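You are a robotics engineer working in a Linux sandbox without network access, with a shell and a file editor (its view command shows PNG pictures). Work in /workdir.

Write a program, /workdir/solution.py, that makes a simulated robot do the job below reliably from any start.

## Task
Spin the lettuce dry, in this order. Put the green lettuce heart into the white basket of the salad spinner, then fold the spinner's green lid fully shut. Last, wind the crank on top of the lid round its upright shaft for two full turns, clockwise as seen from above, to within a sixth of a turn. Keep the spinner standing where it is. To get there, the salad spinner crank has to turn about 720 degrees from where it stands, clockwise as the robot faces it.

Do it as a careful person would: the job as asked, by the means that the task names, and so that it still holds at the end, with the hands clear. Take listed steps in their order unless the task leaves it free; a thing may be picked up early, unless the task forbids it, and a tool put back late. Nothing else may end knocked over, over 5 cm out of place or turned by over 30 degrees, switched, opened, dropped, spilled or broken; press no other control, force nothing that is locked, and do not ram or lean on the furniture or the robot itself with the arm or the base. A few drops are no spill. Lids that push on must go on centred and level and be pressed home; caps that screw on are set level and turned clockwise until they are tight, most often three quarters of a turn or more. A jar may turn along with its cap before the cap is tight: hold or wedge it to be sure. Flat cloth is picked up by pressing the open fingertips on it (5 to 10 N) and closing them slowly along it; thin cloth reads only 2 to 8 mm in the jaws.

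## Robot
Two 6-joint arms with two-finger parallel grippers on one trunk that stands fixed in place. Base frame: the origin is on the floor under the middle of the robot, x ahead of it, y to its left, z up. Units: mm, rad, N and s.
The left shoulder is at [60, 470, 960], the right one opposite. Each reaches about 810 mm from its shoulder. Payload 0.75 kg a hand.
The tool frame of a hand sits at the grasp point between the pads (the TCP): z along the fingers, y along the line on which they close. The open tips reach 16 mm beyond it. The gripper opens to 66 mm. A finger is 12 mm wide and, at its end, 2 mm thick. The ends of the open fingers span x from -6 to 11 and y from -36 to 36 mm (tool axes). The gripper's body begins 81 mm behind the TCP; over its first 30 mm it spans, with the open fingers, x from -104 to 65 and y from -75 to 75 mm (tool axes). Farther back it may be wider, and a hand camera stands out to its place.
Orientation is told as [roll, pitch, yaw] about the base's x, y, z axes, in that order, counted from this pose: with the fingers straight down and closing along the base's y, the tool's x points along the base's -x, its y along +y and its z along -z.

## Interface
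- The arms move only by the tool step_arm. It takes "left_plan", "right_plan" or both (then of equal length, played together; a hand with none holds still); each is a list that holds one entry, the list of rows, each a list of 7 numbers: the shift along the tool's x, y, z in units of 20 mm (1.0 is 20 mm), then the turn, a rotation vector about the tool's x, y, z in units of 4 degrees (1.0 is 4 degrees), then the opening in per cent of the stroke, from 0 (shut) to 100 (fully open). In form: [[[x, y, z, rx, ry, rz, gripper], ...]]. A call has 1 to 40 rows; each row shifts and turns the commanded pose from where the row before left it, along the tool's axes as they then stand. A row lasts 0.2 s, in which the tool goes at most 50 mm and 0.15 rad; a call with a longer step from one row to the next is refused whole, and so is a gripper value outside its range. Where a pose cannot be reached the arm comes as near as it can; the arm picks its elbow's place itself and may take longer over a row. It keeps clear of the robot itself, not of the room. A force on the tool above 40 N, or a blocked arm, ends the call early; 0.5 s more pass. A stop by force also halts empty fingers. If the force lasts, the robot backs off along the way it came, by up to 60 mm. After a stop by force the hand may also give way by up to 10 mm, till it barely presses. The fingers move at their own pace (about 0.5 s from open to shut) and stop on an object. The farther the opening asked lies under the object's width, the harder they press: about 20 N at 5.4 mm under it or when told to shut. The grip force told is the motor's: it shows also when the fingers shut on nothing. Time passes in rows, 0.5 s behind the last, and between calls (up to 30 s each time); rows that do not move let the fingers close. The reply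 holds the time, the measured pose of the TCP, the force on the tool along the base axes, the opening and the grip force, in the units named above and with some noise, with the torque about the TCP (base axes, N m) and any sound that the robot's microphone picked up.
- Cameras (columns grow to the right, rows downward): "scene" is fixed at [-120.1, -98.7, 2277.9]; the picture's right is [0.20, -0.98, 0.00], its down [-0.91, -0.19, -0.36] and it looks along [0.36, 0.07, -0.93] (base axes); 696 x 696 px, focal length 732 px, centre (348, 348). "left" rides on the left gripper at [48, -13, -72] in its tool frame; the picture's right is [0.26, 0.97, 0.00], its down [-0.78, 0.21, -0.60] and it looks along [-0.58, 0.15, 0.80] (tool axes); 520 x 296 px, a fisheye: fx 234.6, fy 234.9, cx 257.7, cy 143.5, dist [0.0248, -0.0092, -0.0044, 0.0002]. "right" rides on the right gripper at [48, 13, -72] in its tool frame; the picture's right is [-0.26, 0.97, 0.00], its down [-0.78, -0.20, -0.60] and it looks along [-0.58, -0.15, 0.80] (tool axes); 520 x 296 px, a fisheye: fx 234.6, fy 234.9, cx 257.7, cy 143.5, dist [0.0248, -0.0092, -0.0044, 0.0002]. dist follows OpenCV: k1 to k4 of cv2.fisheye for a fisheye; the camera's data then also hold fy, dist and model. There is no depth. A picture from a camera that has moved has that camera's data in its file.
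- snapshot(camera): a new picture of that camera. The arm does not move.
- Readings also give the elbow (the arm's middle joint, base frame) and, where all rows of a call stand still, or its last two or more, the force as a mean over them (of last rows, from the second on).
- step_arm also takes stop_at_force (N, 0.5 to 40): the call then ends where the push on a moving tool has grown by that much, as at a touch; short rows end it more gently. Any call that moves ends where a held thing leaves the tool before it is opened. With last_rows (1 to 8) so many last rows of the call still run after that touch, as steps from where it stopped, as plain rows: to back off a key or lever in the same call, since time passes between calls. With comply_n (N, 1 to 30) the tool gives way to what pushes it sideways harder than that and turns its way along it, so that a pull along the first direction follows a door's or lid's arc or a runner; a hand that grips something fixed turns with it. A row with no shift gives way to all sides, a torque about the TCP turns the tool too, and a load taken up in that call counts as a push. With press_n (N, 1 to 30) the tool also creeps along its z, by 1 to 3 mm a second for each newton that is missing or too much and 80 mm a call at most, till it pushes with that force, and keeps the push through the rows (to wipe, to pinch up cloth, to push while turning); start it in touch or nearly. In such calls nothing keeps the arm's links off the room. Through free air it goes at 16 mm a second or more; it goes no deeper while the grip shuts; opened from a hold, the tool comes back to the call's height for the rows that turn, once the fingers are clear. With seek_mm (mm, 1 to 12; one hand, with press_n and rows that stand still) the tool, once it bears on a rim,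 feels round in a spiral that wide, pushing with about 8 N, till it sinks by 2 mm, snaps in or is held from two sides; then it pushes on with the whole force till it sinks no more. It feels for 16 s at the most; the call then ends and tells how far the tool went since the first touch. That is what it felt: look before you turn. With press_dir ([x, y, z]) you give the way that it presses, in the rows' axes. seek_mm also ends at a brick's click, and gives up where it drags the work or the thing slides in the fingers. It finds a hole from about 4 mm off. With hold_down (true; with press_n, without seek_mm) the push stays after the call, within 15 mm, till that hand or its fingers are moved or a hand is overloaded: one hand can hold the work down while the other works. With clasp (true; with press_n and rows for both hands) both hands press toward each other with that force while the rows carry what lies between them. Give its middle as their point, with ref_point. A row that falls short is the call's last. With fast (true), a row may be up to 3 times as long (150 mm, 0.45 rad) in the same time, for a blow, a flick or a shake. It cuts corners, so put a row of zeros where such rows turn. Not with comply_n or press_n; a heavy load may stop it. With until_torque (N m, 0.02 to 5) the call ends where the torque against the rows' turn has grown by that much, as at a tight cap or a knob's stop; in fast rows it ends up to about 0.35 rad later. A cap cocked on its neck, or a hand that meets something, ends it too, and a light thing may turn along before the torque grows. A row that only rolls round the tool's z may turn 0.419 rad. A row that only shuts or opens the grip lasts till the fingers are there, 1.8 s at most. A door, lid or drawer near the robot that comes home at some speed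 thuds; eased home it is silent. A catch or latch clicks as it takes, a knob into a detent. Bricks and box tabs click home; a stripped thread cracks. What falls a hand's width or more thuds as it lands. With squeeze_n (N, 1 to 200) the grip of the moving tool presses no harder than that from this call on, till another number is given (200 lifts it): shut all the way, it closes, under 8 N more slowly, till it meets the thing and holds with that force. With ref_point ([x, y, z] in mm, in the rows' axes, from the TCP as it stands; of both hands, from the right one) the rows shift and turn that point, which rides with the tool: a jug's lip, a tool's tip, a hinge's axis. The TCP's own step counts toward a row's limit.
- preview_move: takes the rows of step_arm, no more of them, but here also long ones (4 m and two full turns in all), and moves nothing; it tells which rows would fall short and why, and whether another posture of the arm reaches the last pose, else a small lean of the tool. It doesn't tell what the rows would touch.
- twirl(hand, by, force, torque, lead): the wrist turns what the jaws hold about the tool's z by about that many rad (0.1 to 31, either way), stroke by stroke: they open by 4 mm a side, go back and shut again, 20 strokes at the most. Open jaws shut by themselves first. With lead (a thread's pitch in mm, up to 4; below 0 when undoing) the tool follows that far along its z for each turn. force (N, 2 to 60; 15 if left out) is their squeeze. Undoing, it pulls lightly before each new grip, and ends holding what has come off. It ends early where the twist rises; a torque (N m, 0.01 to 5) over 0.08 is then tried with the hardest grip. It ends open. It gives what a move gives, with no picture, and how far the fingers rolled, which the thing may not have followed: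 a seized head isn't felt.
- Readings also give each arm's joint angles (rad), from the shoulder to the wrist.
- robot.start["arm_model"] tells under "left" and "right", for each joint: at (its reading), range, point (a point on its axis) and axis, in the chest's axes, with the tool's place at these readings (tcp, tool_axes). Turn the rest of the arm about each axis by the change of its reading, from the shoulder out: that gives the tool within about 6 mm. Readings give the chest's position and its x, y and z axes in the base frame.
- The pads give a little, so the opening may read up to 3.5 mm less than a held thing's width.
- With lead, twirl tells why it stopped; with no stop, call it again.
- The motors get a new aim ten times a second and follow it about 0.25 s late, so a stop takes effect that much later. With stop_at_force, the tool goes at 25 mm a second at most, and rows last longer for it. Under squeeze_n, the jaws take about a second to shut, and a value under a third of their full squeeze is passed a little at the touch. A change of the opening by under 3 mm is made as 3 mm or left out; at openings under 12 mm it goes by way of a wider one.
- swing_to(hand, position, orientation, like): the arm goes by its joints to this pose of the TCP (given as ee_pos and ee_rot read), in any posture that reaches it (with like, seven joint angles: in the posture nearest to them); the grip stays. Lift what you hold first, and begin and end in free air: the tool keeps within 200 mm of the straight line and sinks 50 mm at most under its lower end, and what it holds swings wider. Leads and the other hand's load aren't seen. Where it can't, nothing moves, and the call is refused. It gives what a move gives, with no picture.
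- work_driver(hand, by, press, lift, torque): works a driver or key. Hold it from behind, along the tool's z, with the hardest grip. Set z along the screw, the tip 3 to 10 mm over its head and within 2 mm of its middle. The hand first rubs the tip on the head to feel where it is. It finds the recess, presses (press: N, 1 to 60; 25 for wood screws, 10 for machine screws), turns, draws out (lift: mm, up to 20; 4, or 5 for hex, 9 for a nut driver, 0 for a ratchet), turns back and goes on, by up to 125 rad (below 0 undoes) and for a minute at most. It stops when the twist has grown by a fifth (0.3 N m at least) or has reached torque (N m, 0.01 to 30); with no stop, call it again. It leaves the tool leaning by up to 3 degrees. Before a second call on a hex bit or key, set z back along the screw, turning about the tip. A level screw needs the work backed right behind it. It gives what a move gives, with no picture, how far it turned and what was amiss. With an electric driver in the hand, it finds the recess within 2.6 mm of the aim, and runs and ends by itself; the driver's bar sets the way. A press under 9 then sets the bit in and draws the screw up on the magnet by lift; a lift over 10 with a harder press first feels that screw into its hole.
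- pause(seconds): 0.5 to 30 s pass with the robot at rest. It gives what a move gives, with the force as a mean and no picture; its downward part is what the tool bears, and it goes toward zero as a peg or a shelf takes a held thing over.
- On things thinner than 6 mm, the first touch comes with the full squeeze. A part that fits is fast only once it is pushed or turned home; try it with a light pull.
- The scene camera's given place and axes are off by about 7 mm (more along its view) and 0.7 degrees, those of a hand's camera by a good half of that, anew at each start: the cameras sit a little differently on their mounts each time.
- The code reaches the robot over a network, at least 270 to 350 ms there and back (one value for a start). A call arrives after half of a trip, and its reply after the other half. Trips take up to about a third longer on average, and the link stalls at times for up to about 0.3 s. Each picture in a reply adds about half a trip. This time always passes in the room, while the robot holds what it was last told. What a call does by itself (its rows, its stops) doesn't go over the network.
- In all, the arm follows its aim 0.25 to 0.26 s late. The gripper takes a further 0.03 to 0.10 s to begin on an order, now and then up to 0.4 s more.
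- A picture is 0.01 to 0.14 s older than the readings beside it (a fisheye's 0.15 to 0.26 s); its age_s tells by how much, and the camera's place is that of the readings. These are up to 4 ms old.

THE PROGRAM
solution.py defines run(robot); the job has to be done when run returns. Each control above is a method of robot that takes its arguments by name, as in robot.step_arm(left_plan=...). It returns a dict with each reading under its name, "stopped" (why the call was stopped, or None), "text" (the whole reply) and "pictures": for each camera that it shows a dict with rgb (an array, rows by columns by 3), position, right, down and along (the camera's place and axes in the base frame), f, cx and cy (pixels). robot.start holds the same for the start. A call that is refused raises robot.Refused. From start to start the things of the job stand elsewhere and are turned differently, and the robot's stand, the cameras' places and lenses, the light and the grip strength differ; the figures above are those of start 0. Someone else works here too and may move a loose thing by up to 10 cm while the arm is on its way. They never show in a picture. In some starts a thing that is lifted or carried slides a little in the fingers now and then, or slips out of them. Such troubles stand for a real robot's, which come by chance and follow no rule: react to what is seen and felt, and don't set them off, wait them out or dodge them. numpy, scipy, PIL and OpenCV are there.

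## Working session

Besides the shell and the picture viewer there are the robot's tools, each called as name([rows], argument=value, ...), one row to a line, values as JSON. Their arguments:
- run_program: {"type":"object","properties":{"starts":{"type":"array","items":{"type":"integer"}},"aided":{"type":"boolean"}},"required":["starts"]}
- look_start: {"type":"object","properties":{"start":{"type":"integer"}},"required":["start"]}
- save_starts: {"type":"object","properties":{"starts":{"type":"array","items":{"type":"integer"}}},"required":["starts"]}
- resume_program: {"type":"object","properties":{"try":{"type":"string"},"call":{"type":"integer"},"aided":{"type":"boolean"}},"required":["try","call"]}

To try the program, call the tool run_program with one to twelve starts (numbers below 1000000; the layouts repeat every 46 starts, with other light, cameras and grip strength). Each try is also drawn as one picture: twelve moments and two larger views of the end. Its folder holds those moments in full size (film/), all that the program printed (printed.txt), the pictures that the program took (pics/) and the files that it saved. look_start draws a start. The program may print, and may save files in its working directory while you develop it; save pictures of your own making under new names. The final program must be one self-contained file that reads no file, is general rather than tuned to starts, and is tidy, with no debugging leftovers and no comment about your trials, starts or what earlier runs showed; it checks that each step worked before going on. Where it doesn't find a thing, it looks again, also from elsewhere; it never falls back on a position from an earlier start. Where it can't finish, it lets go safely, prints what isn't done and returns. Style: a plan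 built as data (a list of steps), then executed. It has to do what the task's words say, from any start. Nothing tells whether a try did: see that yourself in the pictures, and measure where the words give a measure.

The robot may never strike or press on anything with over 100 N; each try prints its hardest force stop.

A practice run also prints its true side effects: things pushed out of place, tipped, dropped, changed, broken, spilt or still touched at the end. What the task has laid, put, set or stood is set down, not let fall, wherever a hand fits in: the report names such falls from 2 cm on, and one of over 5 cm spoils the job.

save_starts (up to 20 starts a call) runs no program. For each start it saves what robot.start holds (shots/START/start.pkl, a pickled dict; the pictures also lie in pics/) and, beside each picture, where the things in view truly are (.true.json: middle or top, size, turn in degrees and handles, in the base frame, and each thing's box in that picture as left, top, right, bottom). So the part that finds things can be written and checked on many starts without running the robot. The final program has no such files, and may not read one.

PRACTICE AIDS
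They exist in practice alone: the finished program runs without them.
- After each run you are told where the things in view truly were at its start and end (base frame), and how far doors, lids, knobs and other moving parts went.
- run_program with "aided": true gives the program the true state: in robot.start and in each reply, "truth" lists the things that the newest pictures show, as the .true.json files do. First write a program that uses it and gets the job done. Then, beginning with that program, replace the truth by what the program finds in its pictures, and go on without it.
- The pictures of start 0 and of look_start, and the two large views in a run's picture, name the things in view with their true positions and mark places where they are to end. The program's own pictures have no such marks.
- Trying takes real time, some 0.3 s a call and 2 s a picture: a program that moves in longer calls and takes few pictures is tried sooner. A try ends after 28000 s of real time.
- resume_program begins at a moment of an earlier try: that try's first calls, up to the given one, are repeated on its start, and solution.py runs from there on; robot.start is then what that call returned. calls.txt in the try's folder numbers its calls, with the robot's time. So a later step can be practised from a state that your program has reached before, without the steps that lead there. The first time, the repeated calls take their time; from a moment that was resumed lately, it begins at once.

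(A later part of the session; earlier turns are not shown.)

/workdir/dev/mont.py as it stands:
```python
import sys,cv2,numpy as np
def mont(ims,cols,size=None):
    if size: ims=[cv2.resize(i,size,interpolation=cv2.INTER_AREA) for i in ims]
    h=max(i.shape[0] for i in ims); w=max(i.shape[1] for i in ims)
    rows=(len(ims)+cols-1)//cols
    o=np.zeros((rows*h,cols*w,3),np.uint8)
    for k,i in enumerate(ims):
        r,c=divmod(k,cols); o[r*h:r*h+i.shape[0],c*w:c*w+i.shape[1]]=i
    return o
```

View /workdir/dev/m0.jpg

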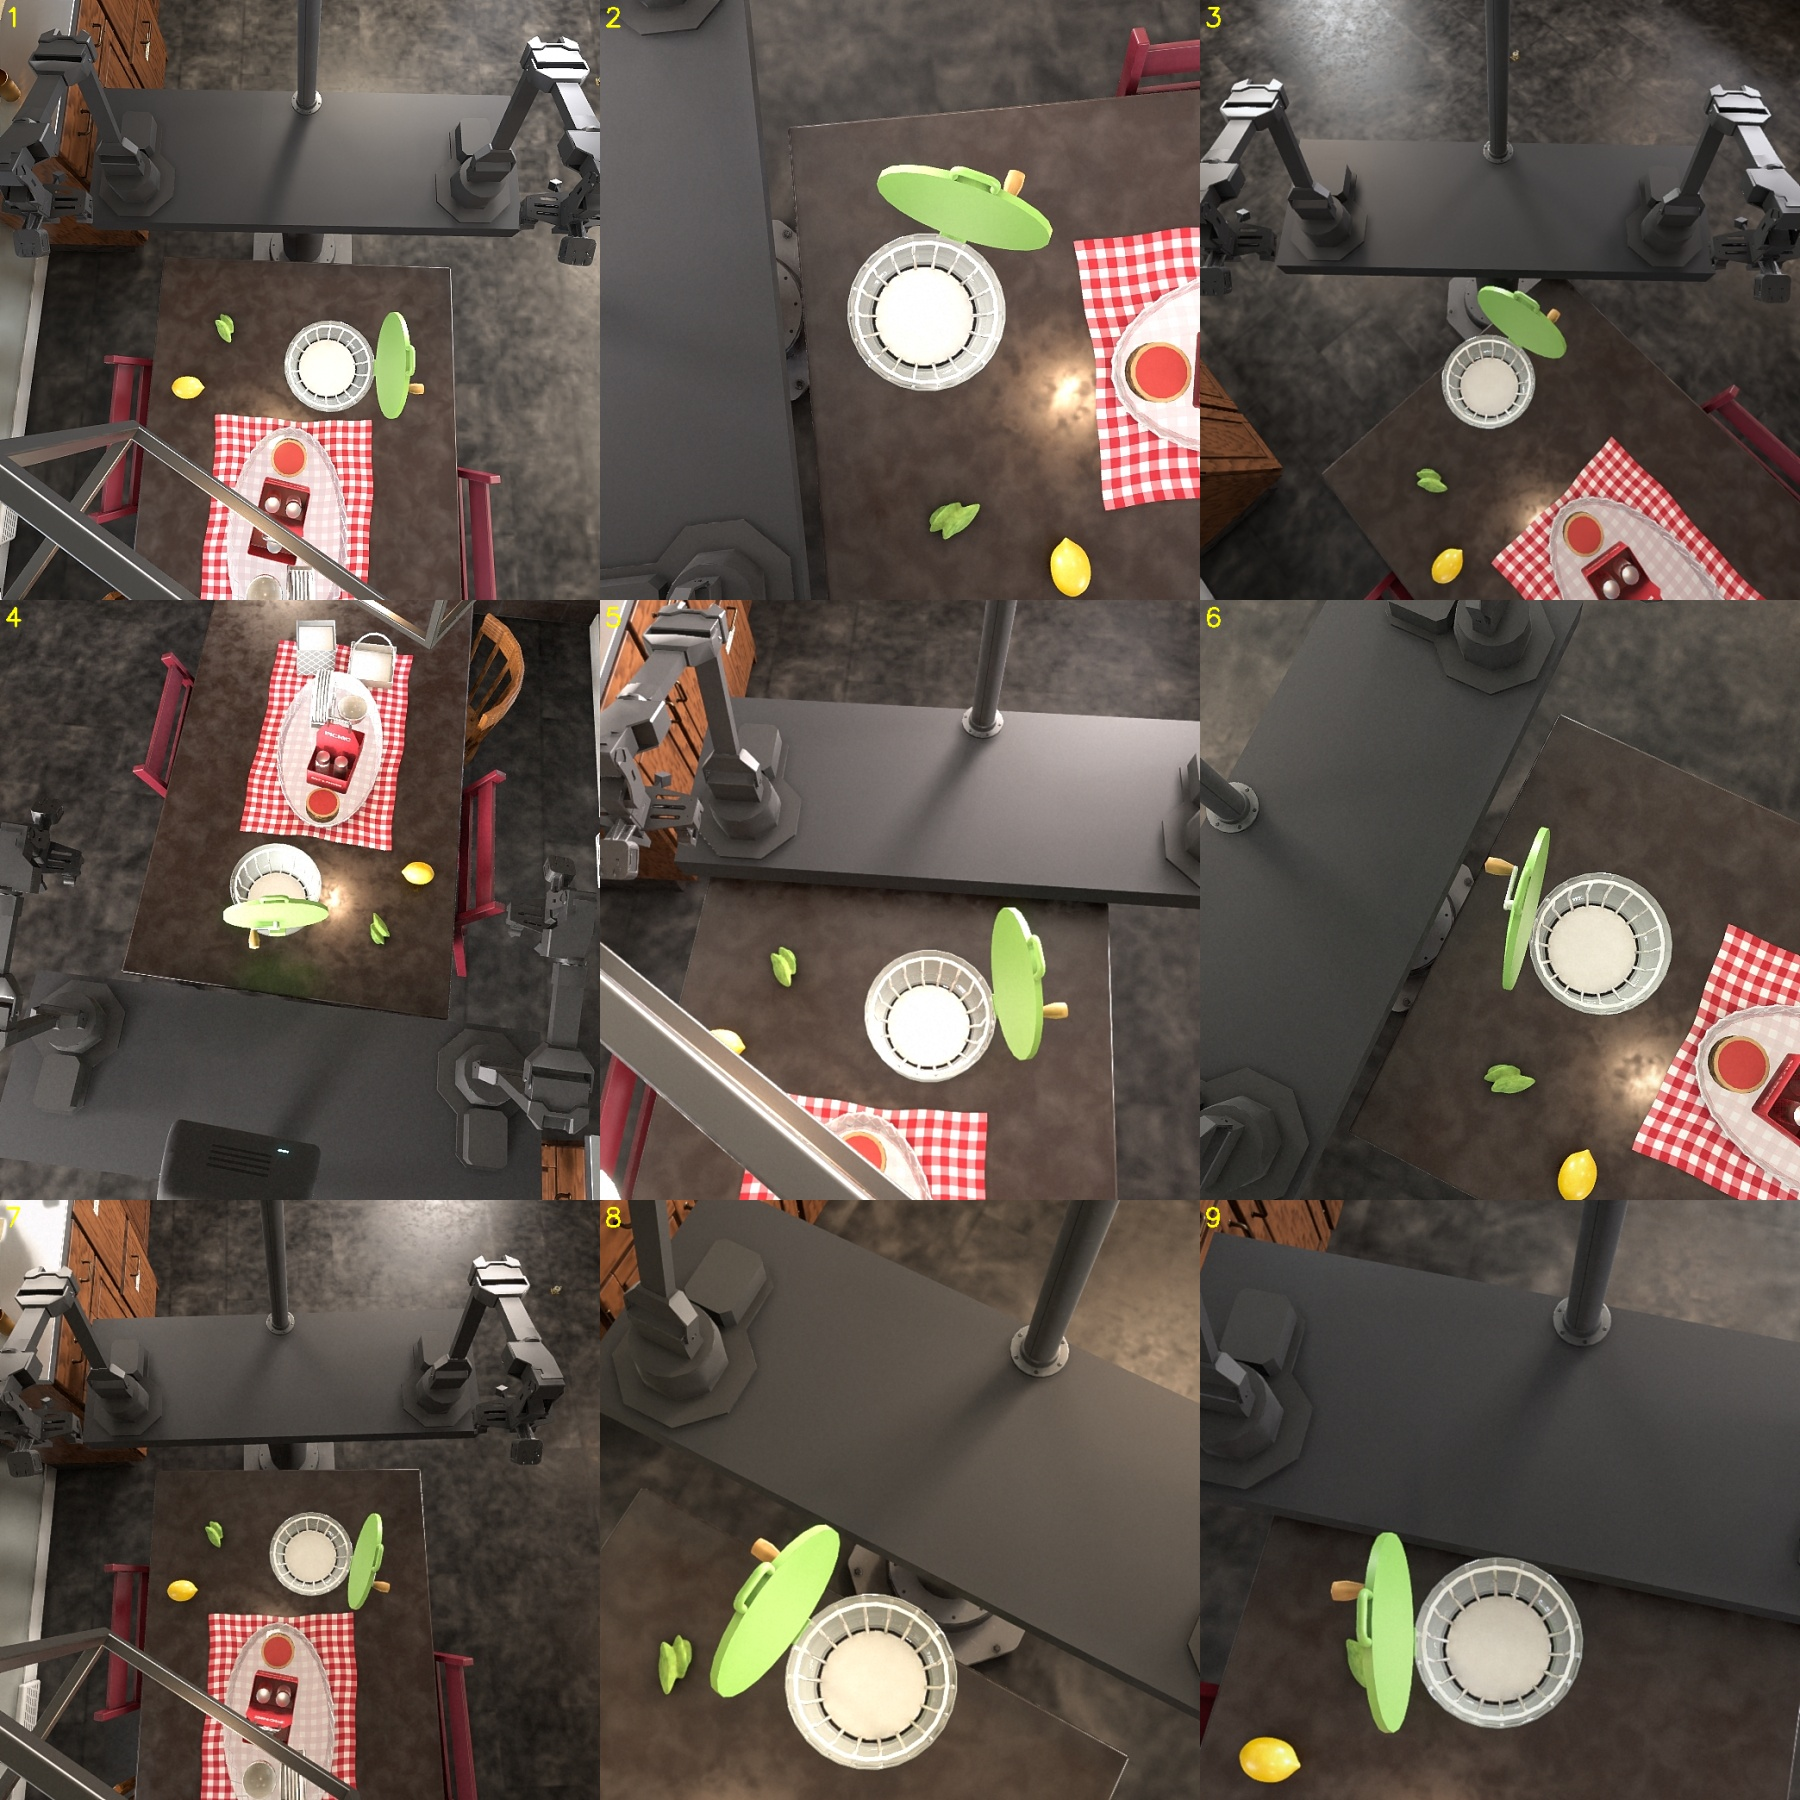

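View /workdir/dev/m1.jpg

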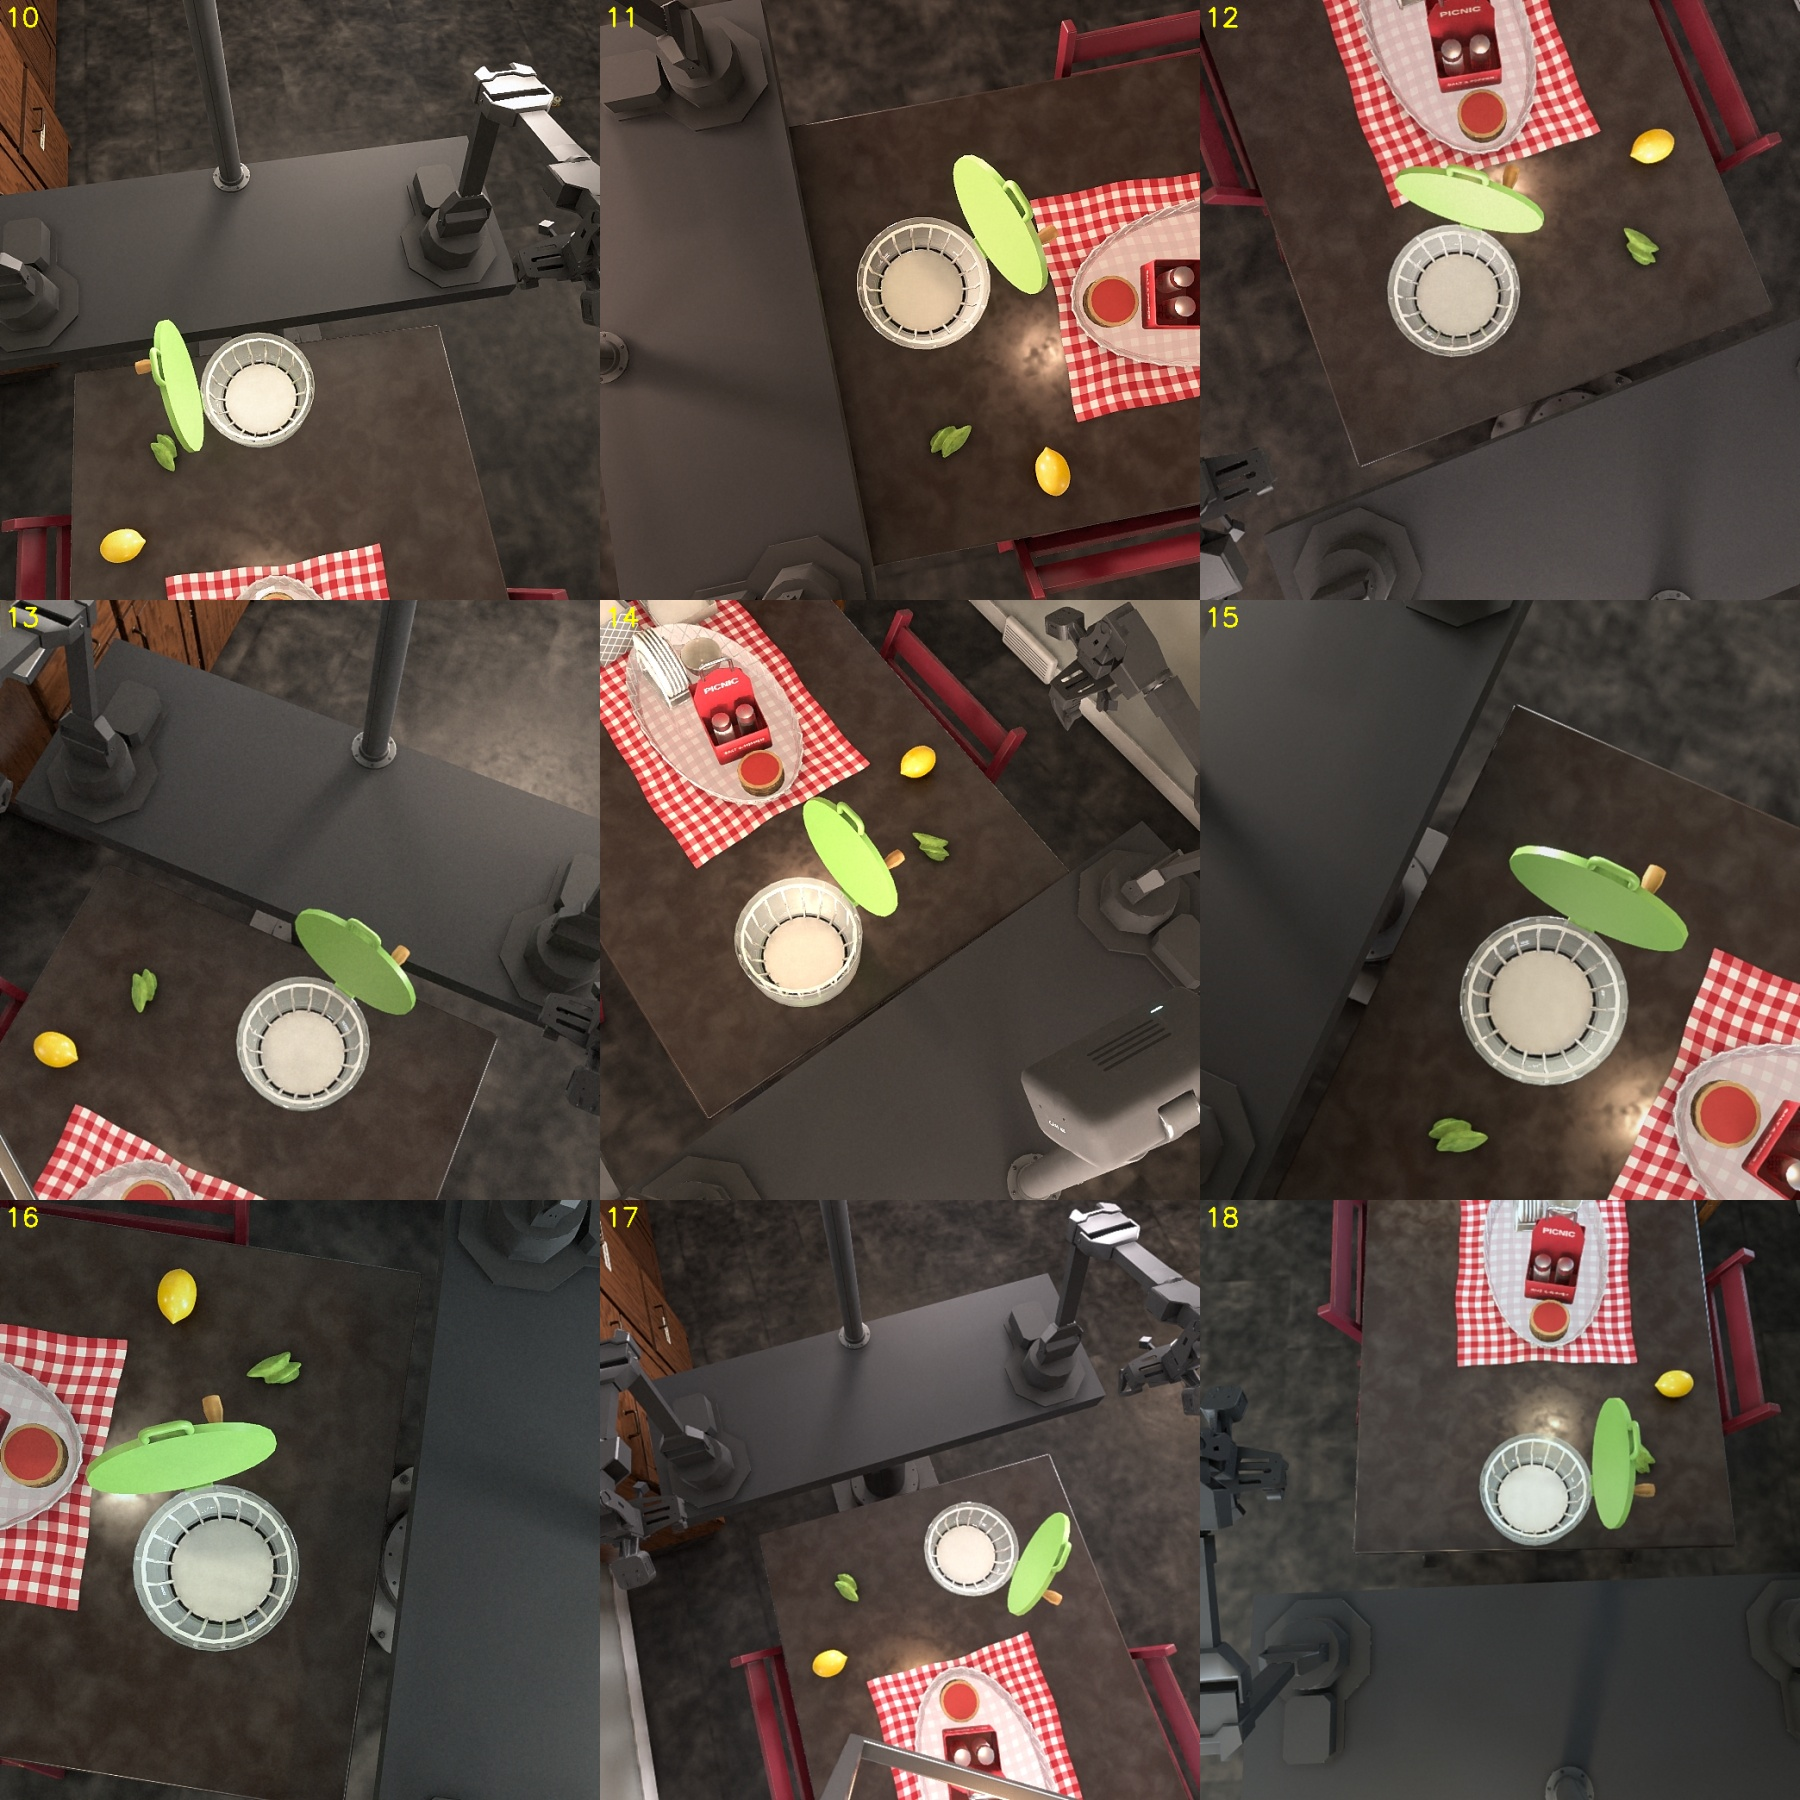

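```bash
cd /workdir; python3 - <<'E'
import sys; sys.path.insert(0,'dev')
from mont import *
import json,pickle
for s in range(0,36):
    t=json.load(open(f'shots/{s}/pics/000_scene.true.json'))['things']
    st=pickle.load(open(f'shots/{s}/start.pkl','rb'))
    d={x['name']:x for x in t}
    sp=d['salad spinner'];l=d['salad spinner lid'];c=d.get('salad spinner crank')
    yaw=np.radians(sp['yaw']); R=np.array([[np.cos(yaw),-np.sin(yaw),0],[np.sin(yaw),np.cos(yaw),0],[0,0,1]])
    loc=lambda p:np.round(R.T@(np.array(p)-[*sp['centre'][:2],0]),0)
    print(s,d.get('lettuce heart',{}).get('centre'),sp['centre'],sp['yaw'],'piv',loc(l['pivot']),'h',loc(l['handles'][0]),'cr',c and (loc(c['pivot']),loc(c['centre']),loc(c['handles'][0]),c['now']), st['pictures']['scene']['f'])
ims=[]
for s in range(19,35):
    i=cv2.imread(f'shots/{s}/pics/000_scene.png'); cv2.putText(i,str(s),(5,30),0,1,(0,255,255),2); ims.append(i)
cv2.imwrite(f'dev/m0.jpg',mont(ims,4,(400,400)))
ims=[]
for s in [2,6,8,9,15,16]:
    t=json.load(open(f'shots/{s}/pics/000_scene.true.json'))['things']
    b=np.array([x['box'] for x in t if 'spinner' in x['name']]); x0,y0=b[:,:2].min(0)-10;x1,y1=b[:,2:].max(0)+10
    i=cv2.imread(f'shots/{s}/pics/000_scene.png')[max(y0,0):y1,max(0,x0):x1]
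    k=600/max(i.shape); ims.append(cv2.resize(i,None,fx=k,fy=k,interpolation=cv2.INTER_CUBIC))
cv2.imwrite('dev/m1.jpg',mont(ims,3))
E
```

```text
0 [404.0, -215.0, 766.0] [375.0, 67.0, 806.0] -135.0 piv [ -1. 117. 874.] h [   0.  132. 1139.] cr (array([  0., 134., 998.]), array([ 37., 165., 996.]), array([ 49., 177., 995.]), 0.0) 731.5
1 [454.0, -215.0, 766.0] [561.0, 77.0, 806.0] -2.0 piv [  1. 117. 874.] h [   0.  132. 1139.] cr (array([  0., 135., 998.]), array([ 39., 165., 996.]), array([ 51., 177., 995.]), 0.0) 524.2
2 [404.0, -415.0, 766.0] [402.0, -94.0, 806.0] -26.0 piv [ -0. 117. 874.] h [  -0.  132. 1139.] cr (array([ -0., 135., 998.]), array([ 38., 166., 996.]), array([ 50., 177., 995.]), 0.0) 937.9
3 [721.0, -149.0, 766.0] [477.0, -5.0, 806.0] 56.0 piv [  0. 117. 874.] h [   0.  132. 1139.] cr (array([  1., 135., 998.]), array([ 38., 165., 996.]), array([ 50., 176., 995.]), 0.0) 524.3
4 [404.0, -215.0, 766.0] [450.0, 59.0, 806.0] 100.0 piv [  0. 117. 874.] h [  -0.  132. 1139.] cr (array([  0., 135., 998.]), array([ 38., 165., 996.]), array([ 50., 177., 995.]), 0.0) 715.2
5 [354.0, -365.0, 766.0] [446.0, -67.0, 806.0] 11.0 piv [  0. 117. 874.] h [1.000e+00 1.320e+02 1.139e+03] cr (array([  1., 134., 998.]), array([ 39., 166., 996.]), array([ 51., 177., 995.]), 0.0) 726.2
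6 [404.0, -215.0, 766.0] [439.0, 46.0, 806.0] 101.0 piv [  0. 117. 874.] h [   0.  132. 1139.] cr (array([  1., 134., 998.]), array([ 39., 165., 996.]), array([ 52., 176., 995.]), 0.0) 816.7
7 [454.0, -215.0, 766.0] [533.0, 79.0, 806.0] -15.0 piv [  1. 117. 874.] h [1.000e+00 1.320e+02 1.139e+03] cr (array([  1., 135., 998.]), array([ 39., 165., 996.]), array([ 51., 176., 995.]), 0.0) 481.7
8 [454.0, -265.0, 766.0] [346.0, -2.0, 806.0] 174.0 piv [ -0. 117. 874.] h [-1.000e+00  1.320e+02  1.139e+03] cr (array([ -0., 135., 998.]), array([ 38., 166., 996.]), array([ 50., 177., 995.]), 0.0) 956.1
9 [354.0, -215.0, 766.0] [303.0, -32.0, 806.0] -167.0 piv [  0. 117. 874.] h [1.000e+00 1.320e+02 1.139e+03] cr (array([  0., 134., 998.]), array([ 38., 166., 995.]), array([ 50., 176., 994.]), 0.6) 956.1
10 [404.0, -215.0, 766.0] [324.0, -12.0, 806.0] -175.0 piv [  0. 117. 874.] h [1.000e+00 1.320e+02 1.139e+03] cr (array([  1., 134., 998.]), array([ 39., 165., 996.]), array([ 51., 176., 995.]), 0.0) 621.0
11 [354.0, -265.0, 766.0] [369.0, 16.0, 806.0] -70.0 piv [  1. 118. 874.] h [1.000e+00 1.330e+02 1.139e+03] cr (array([  1., 136., 998.]), array([ 39., 166., 996.]), array([ 52., 177., 995.]), 0.0) 769.9
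12 [404.0, -215.0, 766.0] [455.0, 134.0, 806.0] -127.0 piv [ -1. 117. 874.] h [-1.000e+00  1.320e+02  1.139e+03] cr (array([ -0., 135., 998.]), array([ 37., 165., 996.]), array([ 49., 177., 995.]), 0.0) 769.3
13 [404.0, -215.0, 766.0] [384.0, 107.0, 806.0] 75.0 piv [  1. 117. 874.] h [1.000e+00 1.320e+02 1.139e+03] cr (array([  1., 135., 998.]), array([ 39., 165., 996.]), array([ 51., 176., 995.]), 0.0) 956.1
14 [404.0, -265.0, 766.0] [369.0, 62.0, 806.0] -175.0 piv [  0. 117. 874.] h [1.000e+00 1.320e+02 1.139e+03] cr (array([  1., 134., 998.]), array([ 39., 165., 996.]), array([ 51., 176., 995.]), 0.0) 956.1
15 [404.0, -315.0, 766.0] [441.0, -82.0, 806.0] -3.0 piv [  2. 117. 874.] h [   2.  132. 1139.] cr (array([  2., 135., 998.]), array([ 40., 165., 996.]), array([ 52., 176., 995.]), 0.0) 956.1
16 [404.0, -215.0, 766.0] [445.0, 93.0, 806.0] -159.0 piv [  0. 118. 874.] h [1.000e+00 1.330e+02 1.139e+03] cr (array([  0., 135., 998.]), array([ 38., 166., 996.]), array([ 50., 177., 995.]), 0.0) 956.1
17 [454.0, -215.0, 766.0] [471.0, 112.0, 806.0] -43.0 piv [  1. 117. 874.] h [1.000e+00 1.320e+02 1.139e+03] cr (array([  1., 135., 998.]), array([ 40., 166., 996.]), array([ 51., 177., 995.]), 0.0) 534.7
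18 [454.0, -215.0, 766.0] [371.0, 23.0, 806.0] 179.0 piv [ -1. 117. 874.] h [-1.000e+00  1.320e+02  1.139e+03] cr (array([ -1., 135., 998.]), array([ 37., 166., 996.]), array([ 49., 177., 995.]), 0.0) 655.6
19 [354.0, -265.0, 766.0] [365.0, -4.0, 806.0] -159.0 piv [  1. 117. 874.] h [1.000e+00 1.330e+02 1.139e+03] cr (array([  1., 136., 998.]), array([ 39., 166., 996.]), array([ 51., 177., 995.]), 0.0) 688.5
20 [404.0, -315.0, 766.0] [399.0, -22.0, 806.0] 23.0 piv [ -0. 117. 874.] h [  -0.  133. 1139.] cr (array([  0., 136., 998.]), array([ 38., 166., 996.]), array([ 50., 177., 995.]), 0.0) 809.8
21 [454.0, -265.0, 766.0] [431.0, 24.0, 806.0] 58.0 piv [  0. 117. 874.] h [   0.  132. 1139.] cr (array([  1., 135., 998.]), array([ 38., 165., 996.]), array([ 50., 176., 995.]), 0.0) 707.3
22 [354.0, -265.0, 766.0] [358.0, 44.0, 806.0] -78.0 piv [  1. 116. 874.] h [1.000e+00 1.320e+02 1.139e+03] cr (array([  1., 135., 998.]), array([ 39., 165., 996.]), array([ 52., 176., 995.]), 0.0) 869.7
23 [404.0, -215.0, 766.0] [395.0, 66.0, 806.0] -38.0 piv [  0. 117. 874.] h [1.000e+00 1.320e+02 1.139e+03] cr (array([  0., 135., 998.]), array([ 38., 166., 996.]), array([ 51., 177., 995.]), 0.0) 762.9
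24 [404.0, -215.0, 766.0] [470.0, 116.0, 806.0] 75.0 piv [  1. 117. 874.] h [1.000e+00 1.320e+02 1.139e+03] cr (array([  0., 135., 998.]), array([ 39., 165., 996.]), array([ 51., 176., 995.]), 0.0) 734.1
25 [304.0, -215.0, 766.0] [351.0, 86.0, 806.0] -92.0 piv [ -0. 117. 874.] h [-1.000e+00  1.320e+02  1.139e+03] cr (array([ -1., 135., 998.]), array([ 37., 165., 996.]), array([ 50., 177., 995.]), 0.0) 763.0
26 [354.0, -365.0, 766.0] [399.0, -19.0, 806.0] -52.0 piv [ -0. 117. 874.] h [-1.000e+00  1.320e+02  1.139e+03] cr (array([ -1., 135., 998.]), array([ 37., 166., 996.]), array([ 50., 177., 995.]), 0.0) 956.1
27 [404.0, -315.0, 766.0] [373.0, -69.0, 806.0] -97.0 piv [  1. 117. 874.] h [1.000e+00 1.320e+02 1.139e+03] cr (array([  1., 135., 998.]), array([ 39., 165., 996.]), array([ 51., 177., 995.]), 0.0) 752.5
28 [404.0, -215.0, 766.0] [431.0, 100.0, 806.0] -144.0 piv [  1. 117. 874.] h [1.000e+00 1.330e+02 1.139e+03] cr (array([  1., 135., 998.]), array([ 39., 166., 996.]), array([ 52., 176., 995.]), 0.0) 637.3
29 [354.0, -265.0, 766.0] [430.0, 55.0, 806.0] 87.0 piv [  1. 117. 874.] h [1.000e+00 1.320e+02 1.139e+03] cr (array([  1., 135., 998.]), array([ 39., 165., 996.]), array([ 52., 177., 995.]), 0.0) 723.9
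30 [404.0, -265.0, 766.0] [396.0, 81.0, 806.0] -161.0 piv [ -0. 116. 874.] h [  -0.  131. 1139.] cr (array([ -0., 134., 998.]), array([ 38., 165., 996.]), array([ 50., 176., 995.]), 0.0) 501.7
31 [604.0, -315.0, 766.0] [548.0, 23.0, 806.0] 142.0 piv [ -1. 117. 874.] h [-1.000e+00  1.330e+02  1.139e+03] cr (array([ -1., 135., 998.]), array([ 37., 166., 996.]), array([ 48., 177., 995.]), 0.0) 938.5
32 [404.0, -215.0, 766.0] [384.0, 77.0, 806.0] 95.0 piv [  0. 116. 874.] h [  -0.  133. 1139.] cr (array([ -0., 135., 998.]), array([ 38., 165., 996.]), array([ 50., 176., 995.]), 0.0) 765.0
33 [454.0, -215.0, 766.0] [413.0, 35.0, 806.0] -91.0 piv [ -0. 117. 874.] h [1.000e+00 1.320e+02 1.139e+03] cr (array([  1., 135., 998.]), array([ 38., 166., 996.]), array([ 51., 177., 995.]), 0.0) 745.8
34 [354.0, -265.0, 766.0] [391.0, 19.0, 806.0] -69.0 piv [  0. 118. 874.] h [1.000e+00 1.330e+02 1.139e+03] cr (array([  0., 135., 998.]), array([ 38., 166., 996.]), array([ 50., 177., 995.]), 0.0) 750.3
35 [354.0, -215.0, 766.0] [428.0, 62.0, 806.0] 75.0 piv [ -0. 117. 874.] h [-1.000e+00  1.320e+02  1.139e+03] cr (array([ -1., 134., 998.]), array([ 37., 165., 996.]), array([ 49., 177., 995.]), 0.0) 956.1
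```

View /workdir/dev/m0.jpg

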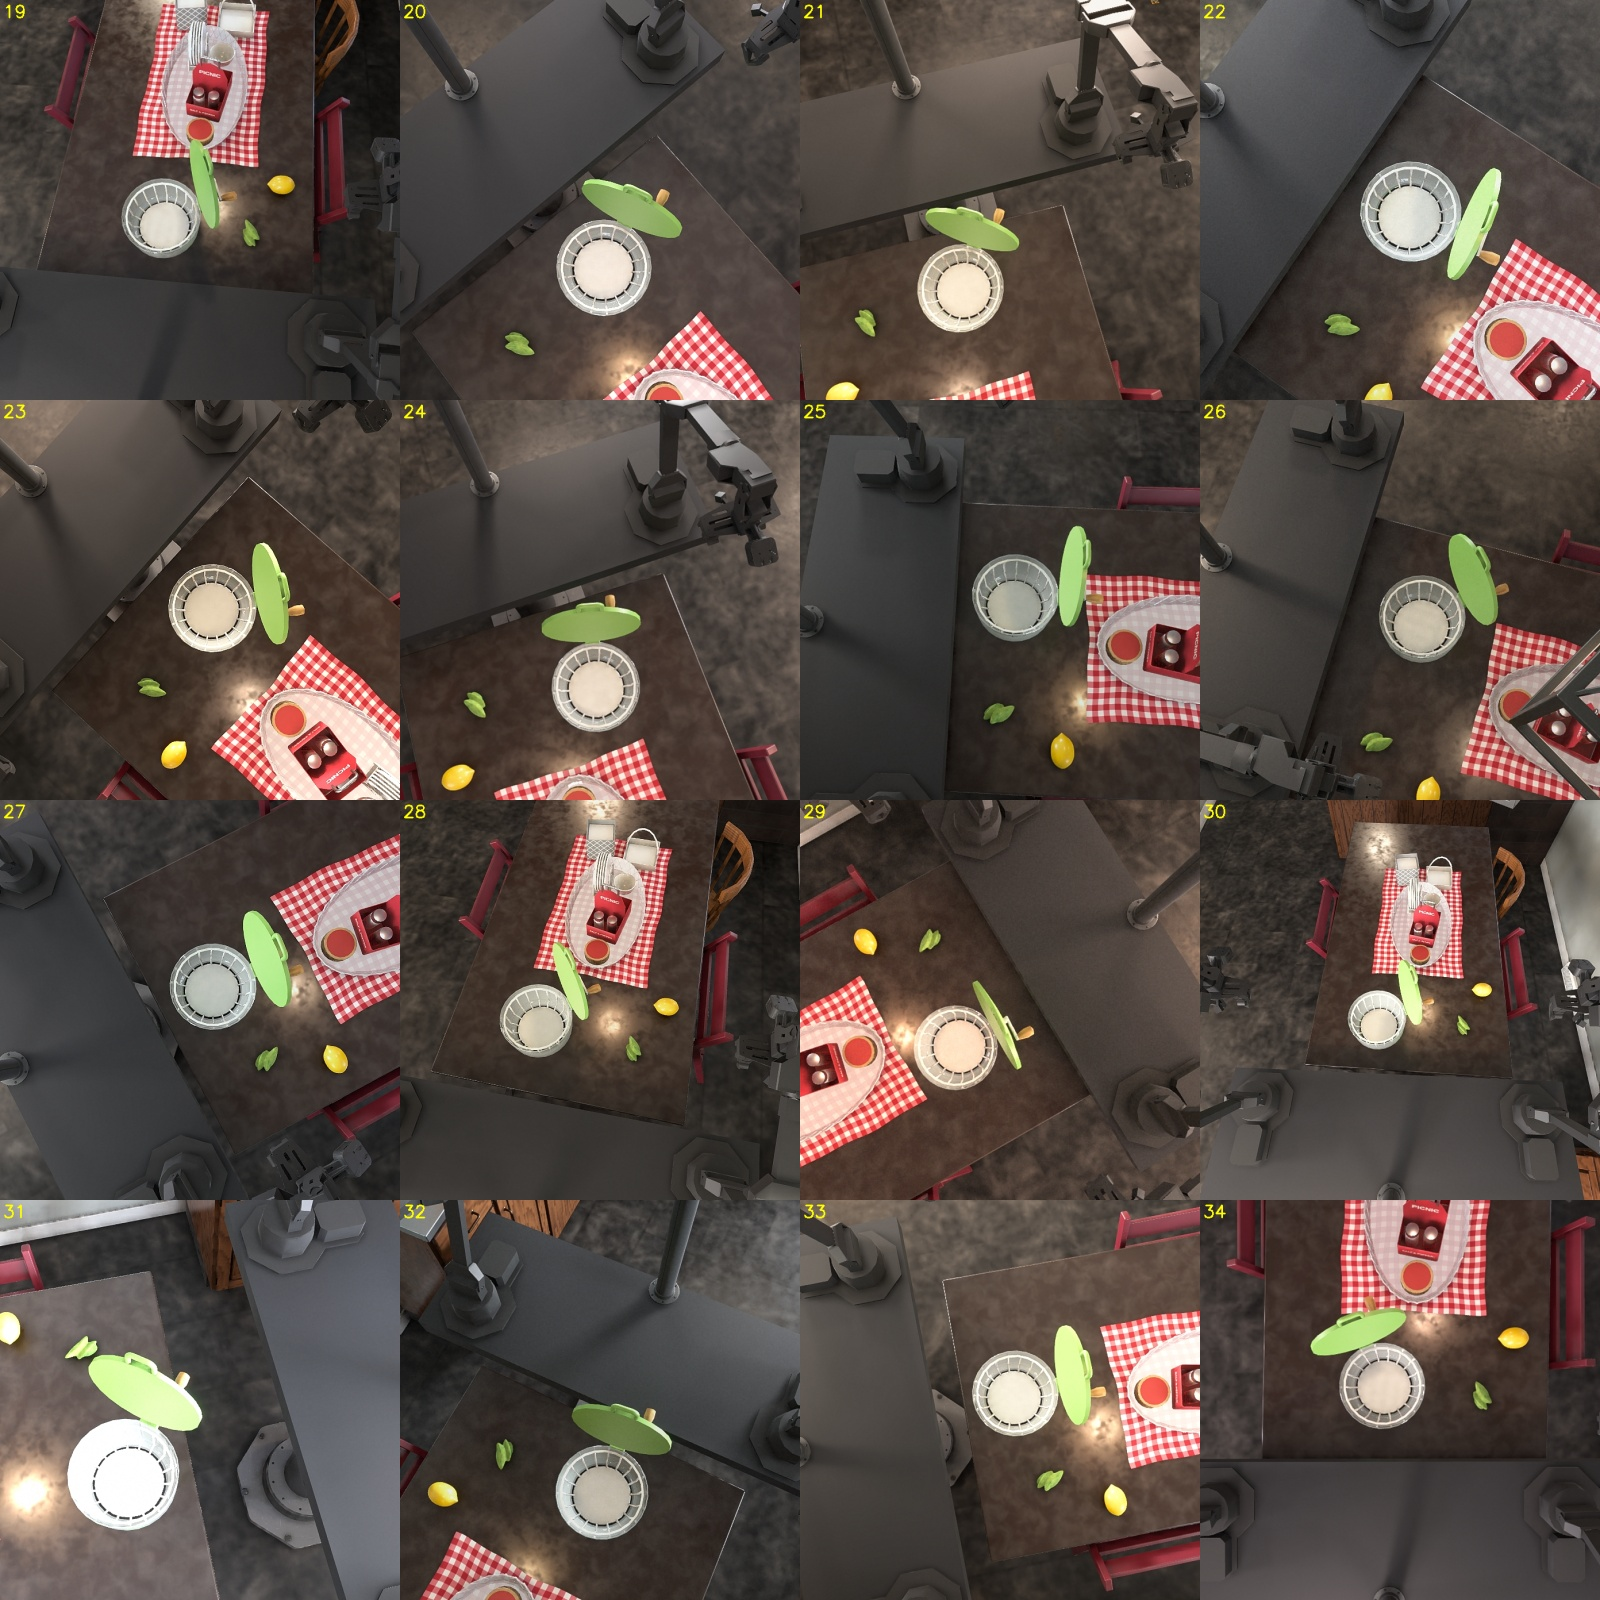

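View /workdir/dev/m1.jpg

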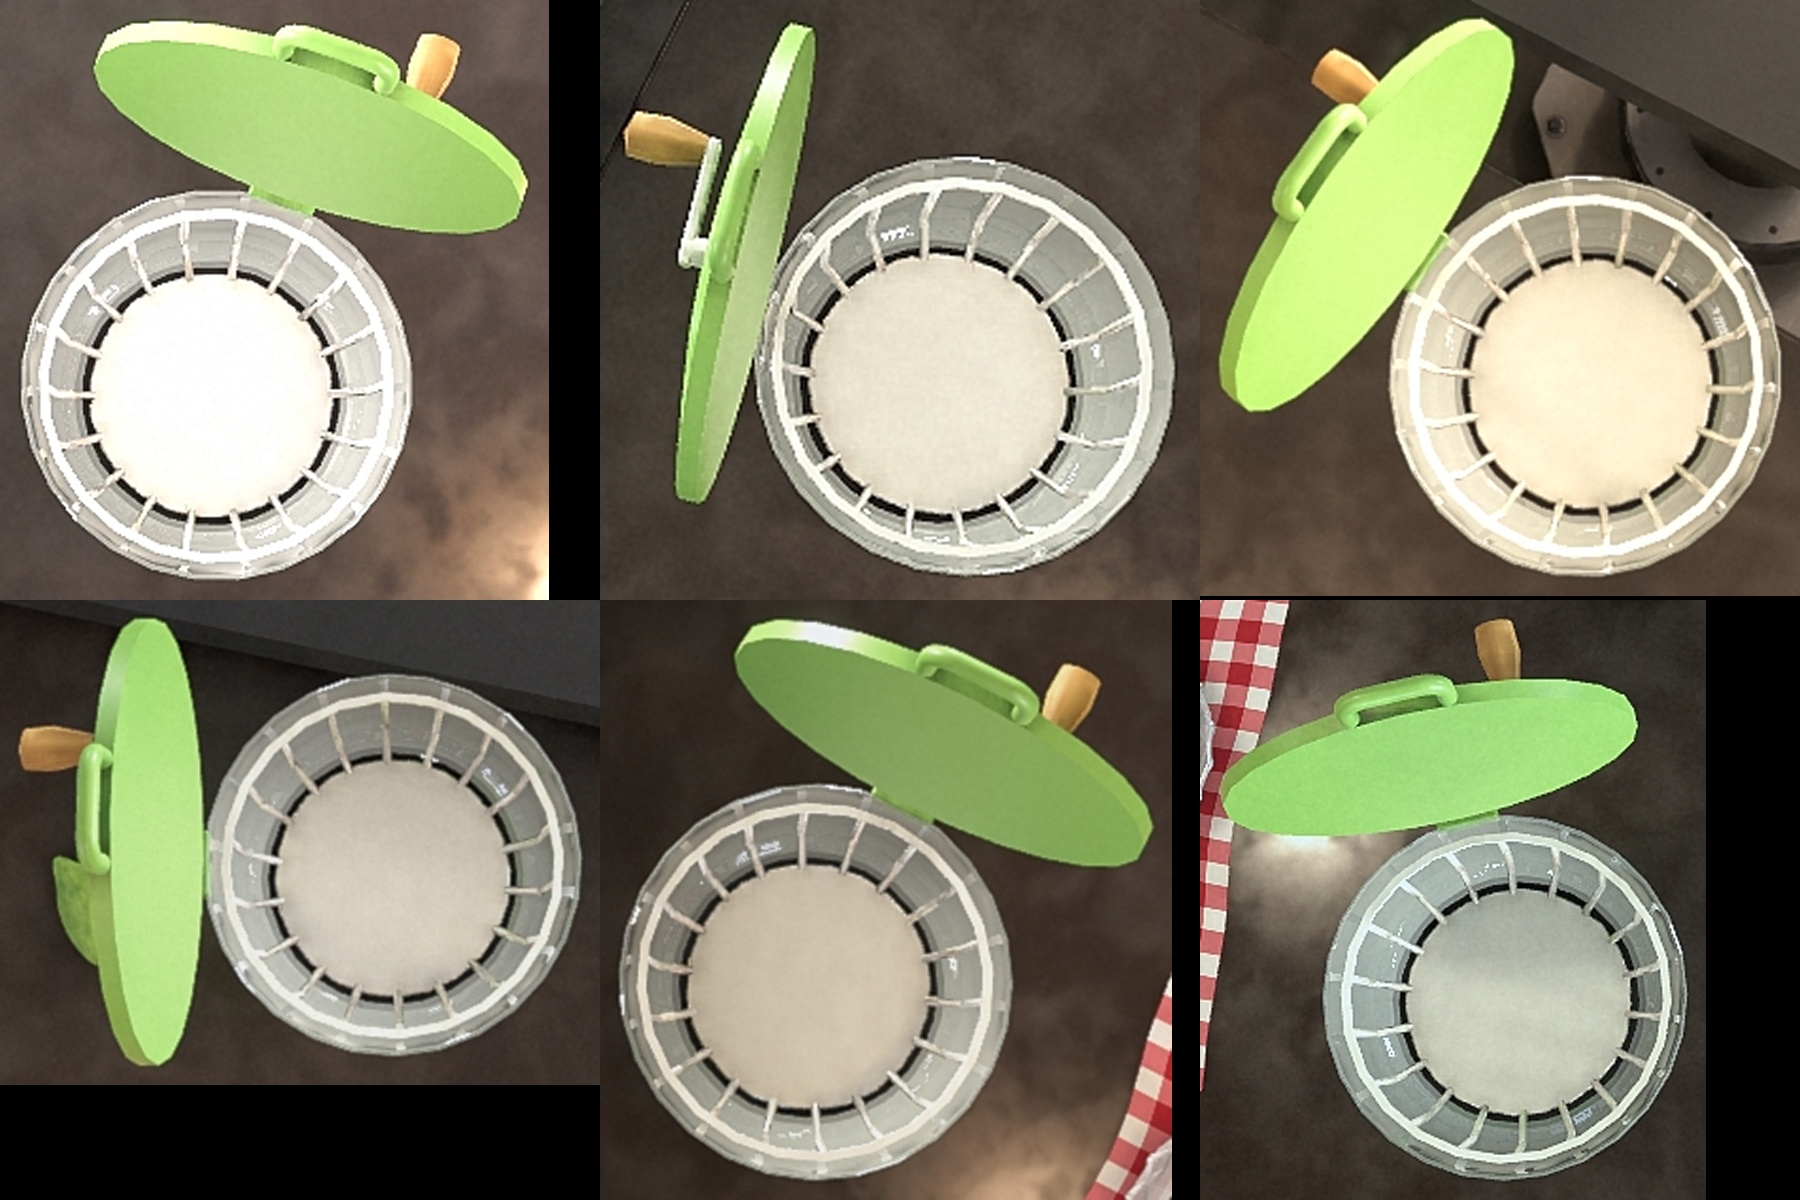

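```bash
cd /workdir; cat > dev/kin.py <<'E'
import numpy as np
from scipy.spatial.transform import Rotation as Rot
DOWN=np.diag([-1.,1.,-1.])
def unit(v):
    v=np.asarray(v,float); return v/np.linalg.norm(v)
def rotv(v): return Rot.from_rotvec(v).as_matrix()
def logm(R): return Rot.from_matrix(R).as_rotvec()
def rpy2R(r): return Rot.from_euler('xyz',r).as_matrix()@DOWN
def R2rpy(R): return Rot.from_matrix(R@DOWN).as_euler('xyz')
class Kin:
    def __init__(s,start,side):
        m=start['arm_model'][side]; C=np.array(start['chest axes']).T; c=np.array(start['chest position'])
        k=[0,1,3,4,5,6]
        s.at=np.array(m['at'])[k]; s.range=np.array(m['range'])[k]
        s.pt=np.array(m['point'])[k]@C.T+c; s.ax=np.array([unit(a) for a in np.array(m['axis'])[k]@C.T])
        s.p0=C@m['tcp']+c; u,_,v=np.linalg.svd(C@np.array(m['tool_axes']).T); s.R0=u@v
    def fk(s,q,full=False):
        R=np.eye(3);t=np.zeros(3);P=[];A=[]
        for i in range(6):
            P.append(R@s.pt[i]+t);A.append(R@s.ax[i])
            r=rotv(s.ax[i]*(q[i]-s.at[i])); t=t+R@(s.pt[i]-r@s.pt[i]); R=R@r
        if full: return R@s.p0+t,R@s.R0,np.array(P),np.array(A)
        return R@s.p0+t,R@s.R0
    def ik(s,p,R,q):
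        q=np.array(q,float)
        for _ in range(60):
            a,B,P,A=s.fk(q,True); e=np.r_[p-a,200*logm(R@B.T)]
            if np.linalg.norm(e)<.05: return q
            J=np.c_[np.cross(A,a-P),200*A].T
            d=np.linalg.solve(J.T@J+25*np.eye(6),J.T@e); q=np.clip(q+d*min(1,.4/np.abs(d).max()),s.range[:,0],s.range[:,1])
        return None
def q6(q): return np.array(q)[[0,1,3,4,5,6]]
def tool(az,tilt,roll=0):
    """az: direction toward which the fingers lean"""
    return rotv([0,0,az])@rotv([0,-tilt,0])@DOWN@rotv([0,0,roll])
class Arm:
    def __init__(s,robot,side):
        s.r=robot;s.side=side;s.k=Kin(robot.start,side);s.take(robot.start);s.cp=s.p.copy();s.cR=s.R.copy();s.g=100
    def take(s,o):
        s.o=o;h=s.side;s.p=np.array(o[h+'_ee_pos']);s.R=rpy2R(o[h+'_ee_rot']);s.q=q6(o[h+'_joint angles']);s.f=np.array(o[h+'_ft_force']);s.gap=o[h+'_finger_gap']
    def play(s,poses,g=None,**kw):
        if g is not None: s.g=g
        for i in range(0,len(poses),40):
            rows=[]
            for p,R in poses[i:i+40]:
                rows.append([*(s.cR.T@(p-s.cp)/20),*(logm(s.cR.T@R)/np.radians(4)),s.g]); s.cp=np.array(p,float);s.cR=R
            o=s.r.step_arm(**{s.side+'_plan':[[[float(x) for x in r] for r in rows]]},**kw); s.take(o)
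            if o['stopped']: print('STOP',o['stopped']); break
        return o
    def line(s,p,R=None,step=30,g=None,**kw):
        R=s.cR if R is None else R; p=np.array(p,float); w=logm(s.cR.T@R)
        n=max(1,int(np.ceil(max(np.linalg.norm(p-s.cp)/step,np.linalg.norm(w)/(.12*min(1,step/30))))))
        return s.play([(s.cp+(p-s.cp)*t,s.cR@rotv(w*t)) for t in np.arange(1,n+1)/n],g,**kw)
    def rep(s,tag=''):
        fp,fR=s.k.fk(s.q)
        print(tag,'t',s.o['time_s'],'read',s.p.round(1),'read-cmd',(s.p-s.cp).round(1),np.degrees(logm(s.R@s.cR.T)).round(1),'fk-read',(fp-s.p).round(1),'F',s.f,'gap',s.gap,'q',s.q.round(2),flush=True)
E
cat > solution.py <<'E'
import sys,os,pickle,time; sys.path.insert(0,'/workdir/dev')
from kin import *
def run(robot):
    print(os.getcwd(), [m for m in dir(robot) if m[0]!='_'])
    T={t['name']:t for t in robot.start['truth']}
    c=np.array(T['salad spinner']['centre'])
    log=[]
    for side,sy in(('left',470),('right',-470)):
        a=Arm(robot,side); home=(a.cp.copy(),a.cR.copy())
        d=c[:2]-[60,sy]; az=np.arctan2(d[1],d[0]); u=np.array([np.cos(az),np.sin(az),0])
        if side=='left': views=[(230,1150,25,0),(130,1080,30,0),(60,1000,30,0),(150,950,45,0),(150,1100,55,0),(150,1100,55,1.2),(150,1100,55,-1.2)]
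        else: views=[(300,1200,25,0),(260,1150,50,0),(280,1000,50,0),(280,950,20,0),(280,1150,20,0)]
        for back,z,tilt,roll in views:
            p=np.array([c[0],c[1],z])-u*back
            o=a.line(p,tool(az,np.radians(tilt),roll)); a.rep(side)
            if not log: print(o['text'], list(o['pictures']))
            o=robot.snapshot(camera=side); a.take(o); a.rep(' snap')
            log.append((side,o,a.cp,a.cR))
        print(robot.preview_move(**{side+'_plan':[[[0,0,0,0,0,0,100]]]})['text'])
        for i in range(3): a.line(a.cp); a.rep('still')
        a.line(*home); a.rep('home')
    pickle.dump(log,open('log.pkl','wb'))
E
```

```text
(no output)
```

run_program(starts=[0], aided=true)

```text
start 0: the program crashed; ended at 3 s after 2 calls; force stops 0; side effects: none; picture: runs/003_start0/film.png
truly, at the start (base frame, mm): lettuce heart middle [404.0, -215.0, 766.0]; salad spinner middle [375.0, 67.0, 806.0], turned -135.0 degrees; salad spinner lid middle [462.0, -20.0, 1001.0], turned to 95.0 degrees (shut 0.0, open 95.0); salad spinner crank middle [465.0, -76.0, 996.0], turned to 0.0 degrees (shut 0.0, open 360.0)
truly, at the end (base frame, mm): lettuce heart middle [404.0, -215.0, 766.0]; salad spinner middle [375.0, 67.0, 806.0], turned -135.0 degrees; salad spinner lid middle [462.0, -20.0, 1001.0], turned to 95.0 degrees (shut 0.0, open 95.0); salad spinner crank middle [465.0, -76.0, 996.0], turned to 0.0 degrees (shut 0.0, open 360.0); salad spinner basket middle [369.0, 73.0, 774.0], turned to 0.1 degrees (shut 0.0, open 360.0)
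truly, parts that move: salad spinner lid turns from 0 (shut) to 95 (open) degrees: 95 at the start, 95 to 95 on the way, 95 at the end; salad spinner crank turns from 0 (shut) to 360 (open) degrees: 0 at the start, 0 to 0 on the way, 0 at the end; salad spinner basket turns from 0 (shut) to 360 (open) degrees: 0.1 at the start, 0.1 to 0.1 on the way, 0.1 at the end
/workdir/runs/003_start0 ['Refused', 'start']
left t 2.5 read [ 232.4  250.7 1152.6] read-cmd [-1.   2.5  2.6] [ 0.1 -0.   0.6] fk-read [ 0.2  0.2 -0.2] F [ 2.4 -0.1  6.5] gap 65.9 q [ 0.91 -0.51  1.8  -0.01  1.42  0.01]
time_s: 2.5
left_ee_pos: [232.4, 250.7, 1152.6]
left_ee_rot: [0.002, -0.435, -0.897]
left_ft_force: [2.4, -0.1, 6.5]
left_torque: [0.2, 0.3, 0.01]
left_finger_gap: 65.9
left_finger_force: 0.0
left_joint angles: [0.909, -0.506, 0.0, 1.798, -0.007, 1.417, 0.012]
left_elbow: [3.0, 544.2, 1251.1]
right_ee_pos: [300.0, -470.0, 1158.2]
right_ee_rot: [0.0, 0.007, -0.004]
right_ft_force: [-0.8, 1.7, -1.1]
right_torque: [-0.1, -0.3, -0.03]
right_finger_gap: 65.9
right_finger_force: 0.0
right_joint angles: [0.0, -0.337, 0.0, 1.585, 0.0, 1.901, 0.003]
right_elbow: [16.9, -470.1, 1262.9]
left joints allow a turn about the tool's z of: [2.967, -2.967]
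chest position: [0.1, 0.1, 959.9]
chest axes: [[1.0, 0.0, 0.0], [0.0, 1.0, 0.0], [0.0, 0.0, 1.0]] []
Traceback (most recent call last):
  File "solution.py", line 17, in run
    o=robot.snapshot(camera=side); a.take(o); a.rep(' snap')
                                   ~~~~~~^^^
  File "/workdir/dev/kin.py", line 40, in take
    s.o=o;h=s.side;s.p=np.array(o[h+'_ee_pos']);s.R=rpy2R(o[h+'_ee_rot']);s.q=q6(o[h+'_joint angles']);s.f=np.array(o[h+'_ft_force']);s.gap=o[h+'_finger_gap']
                                ~^^^^^^^^^^^^^
KeyError: 'left_ee_pos'
```

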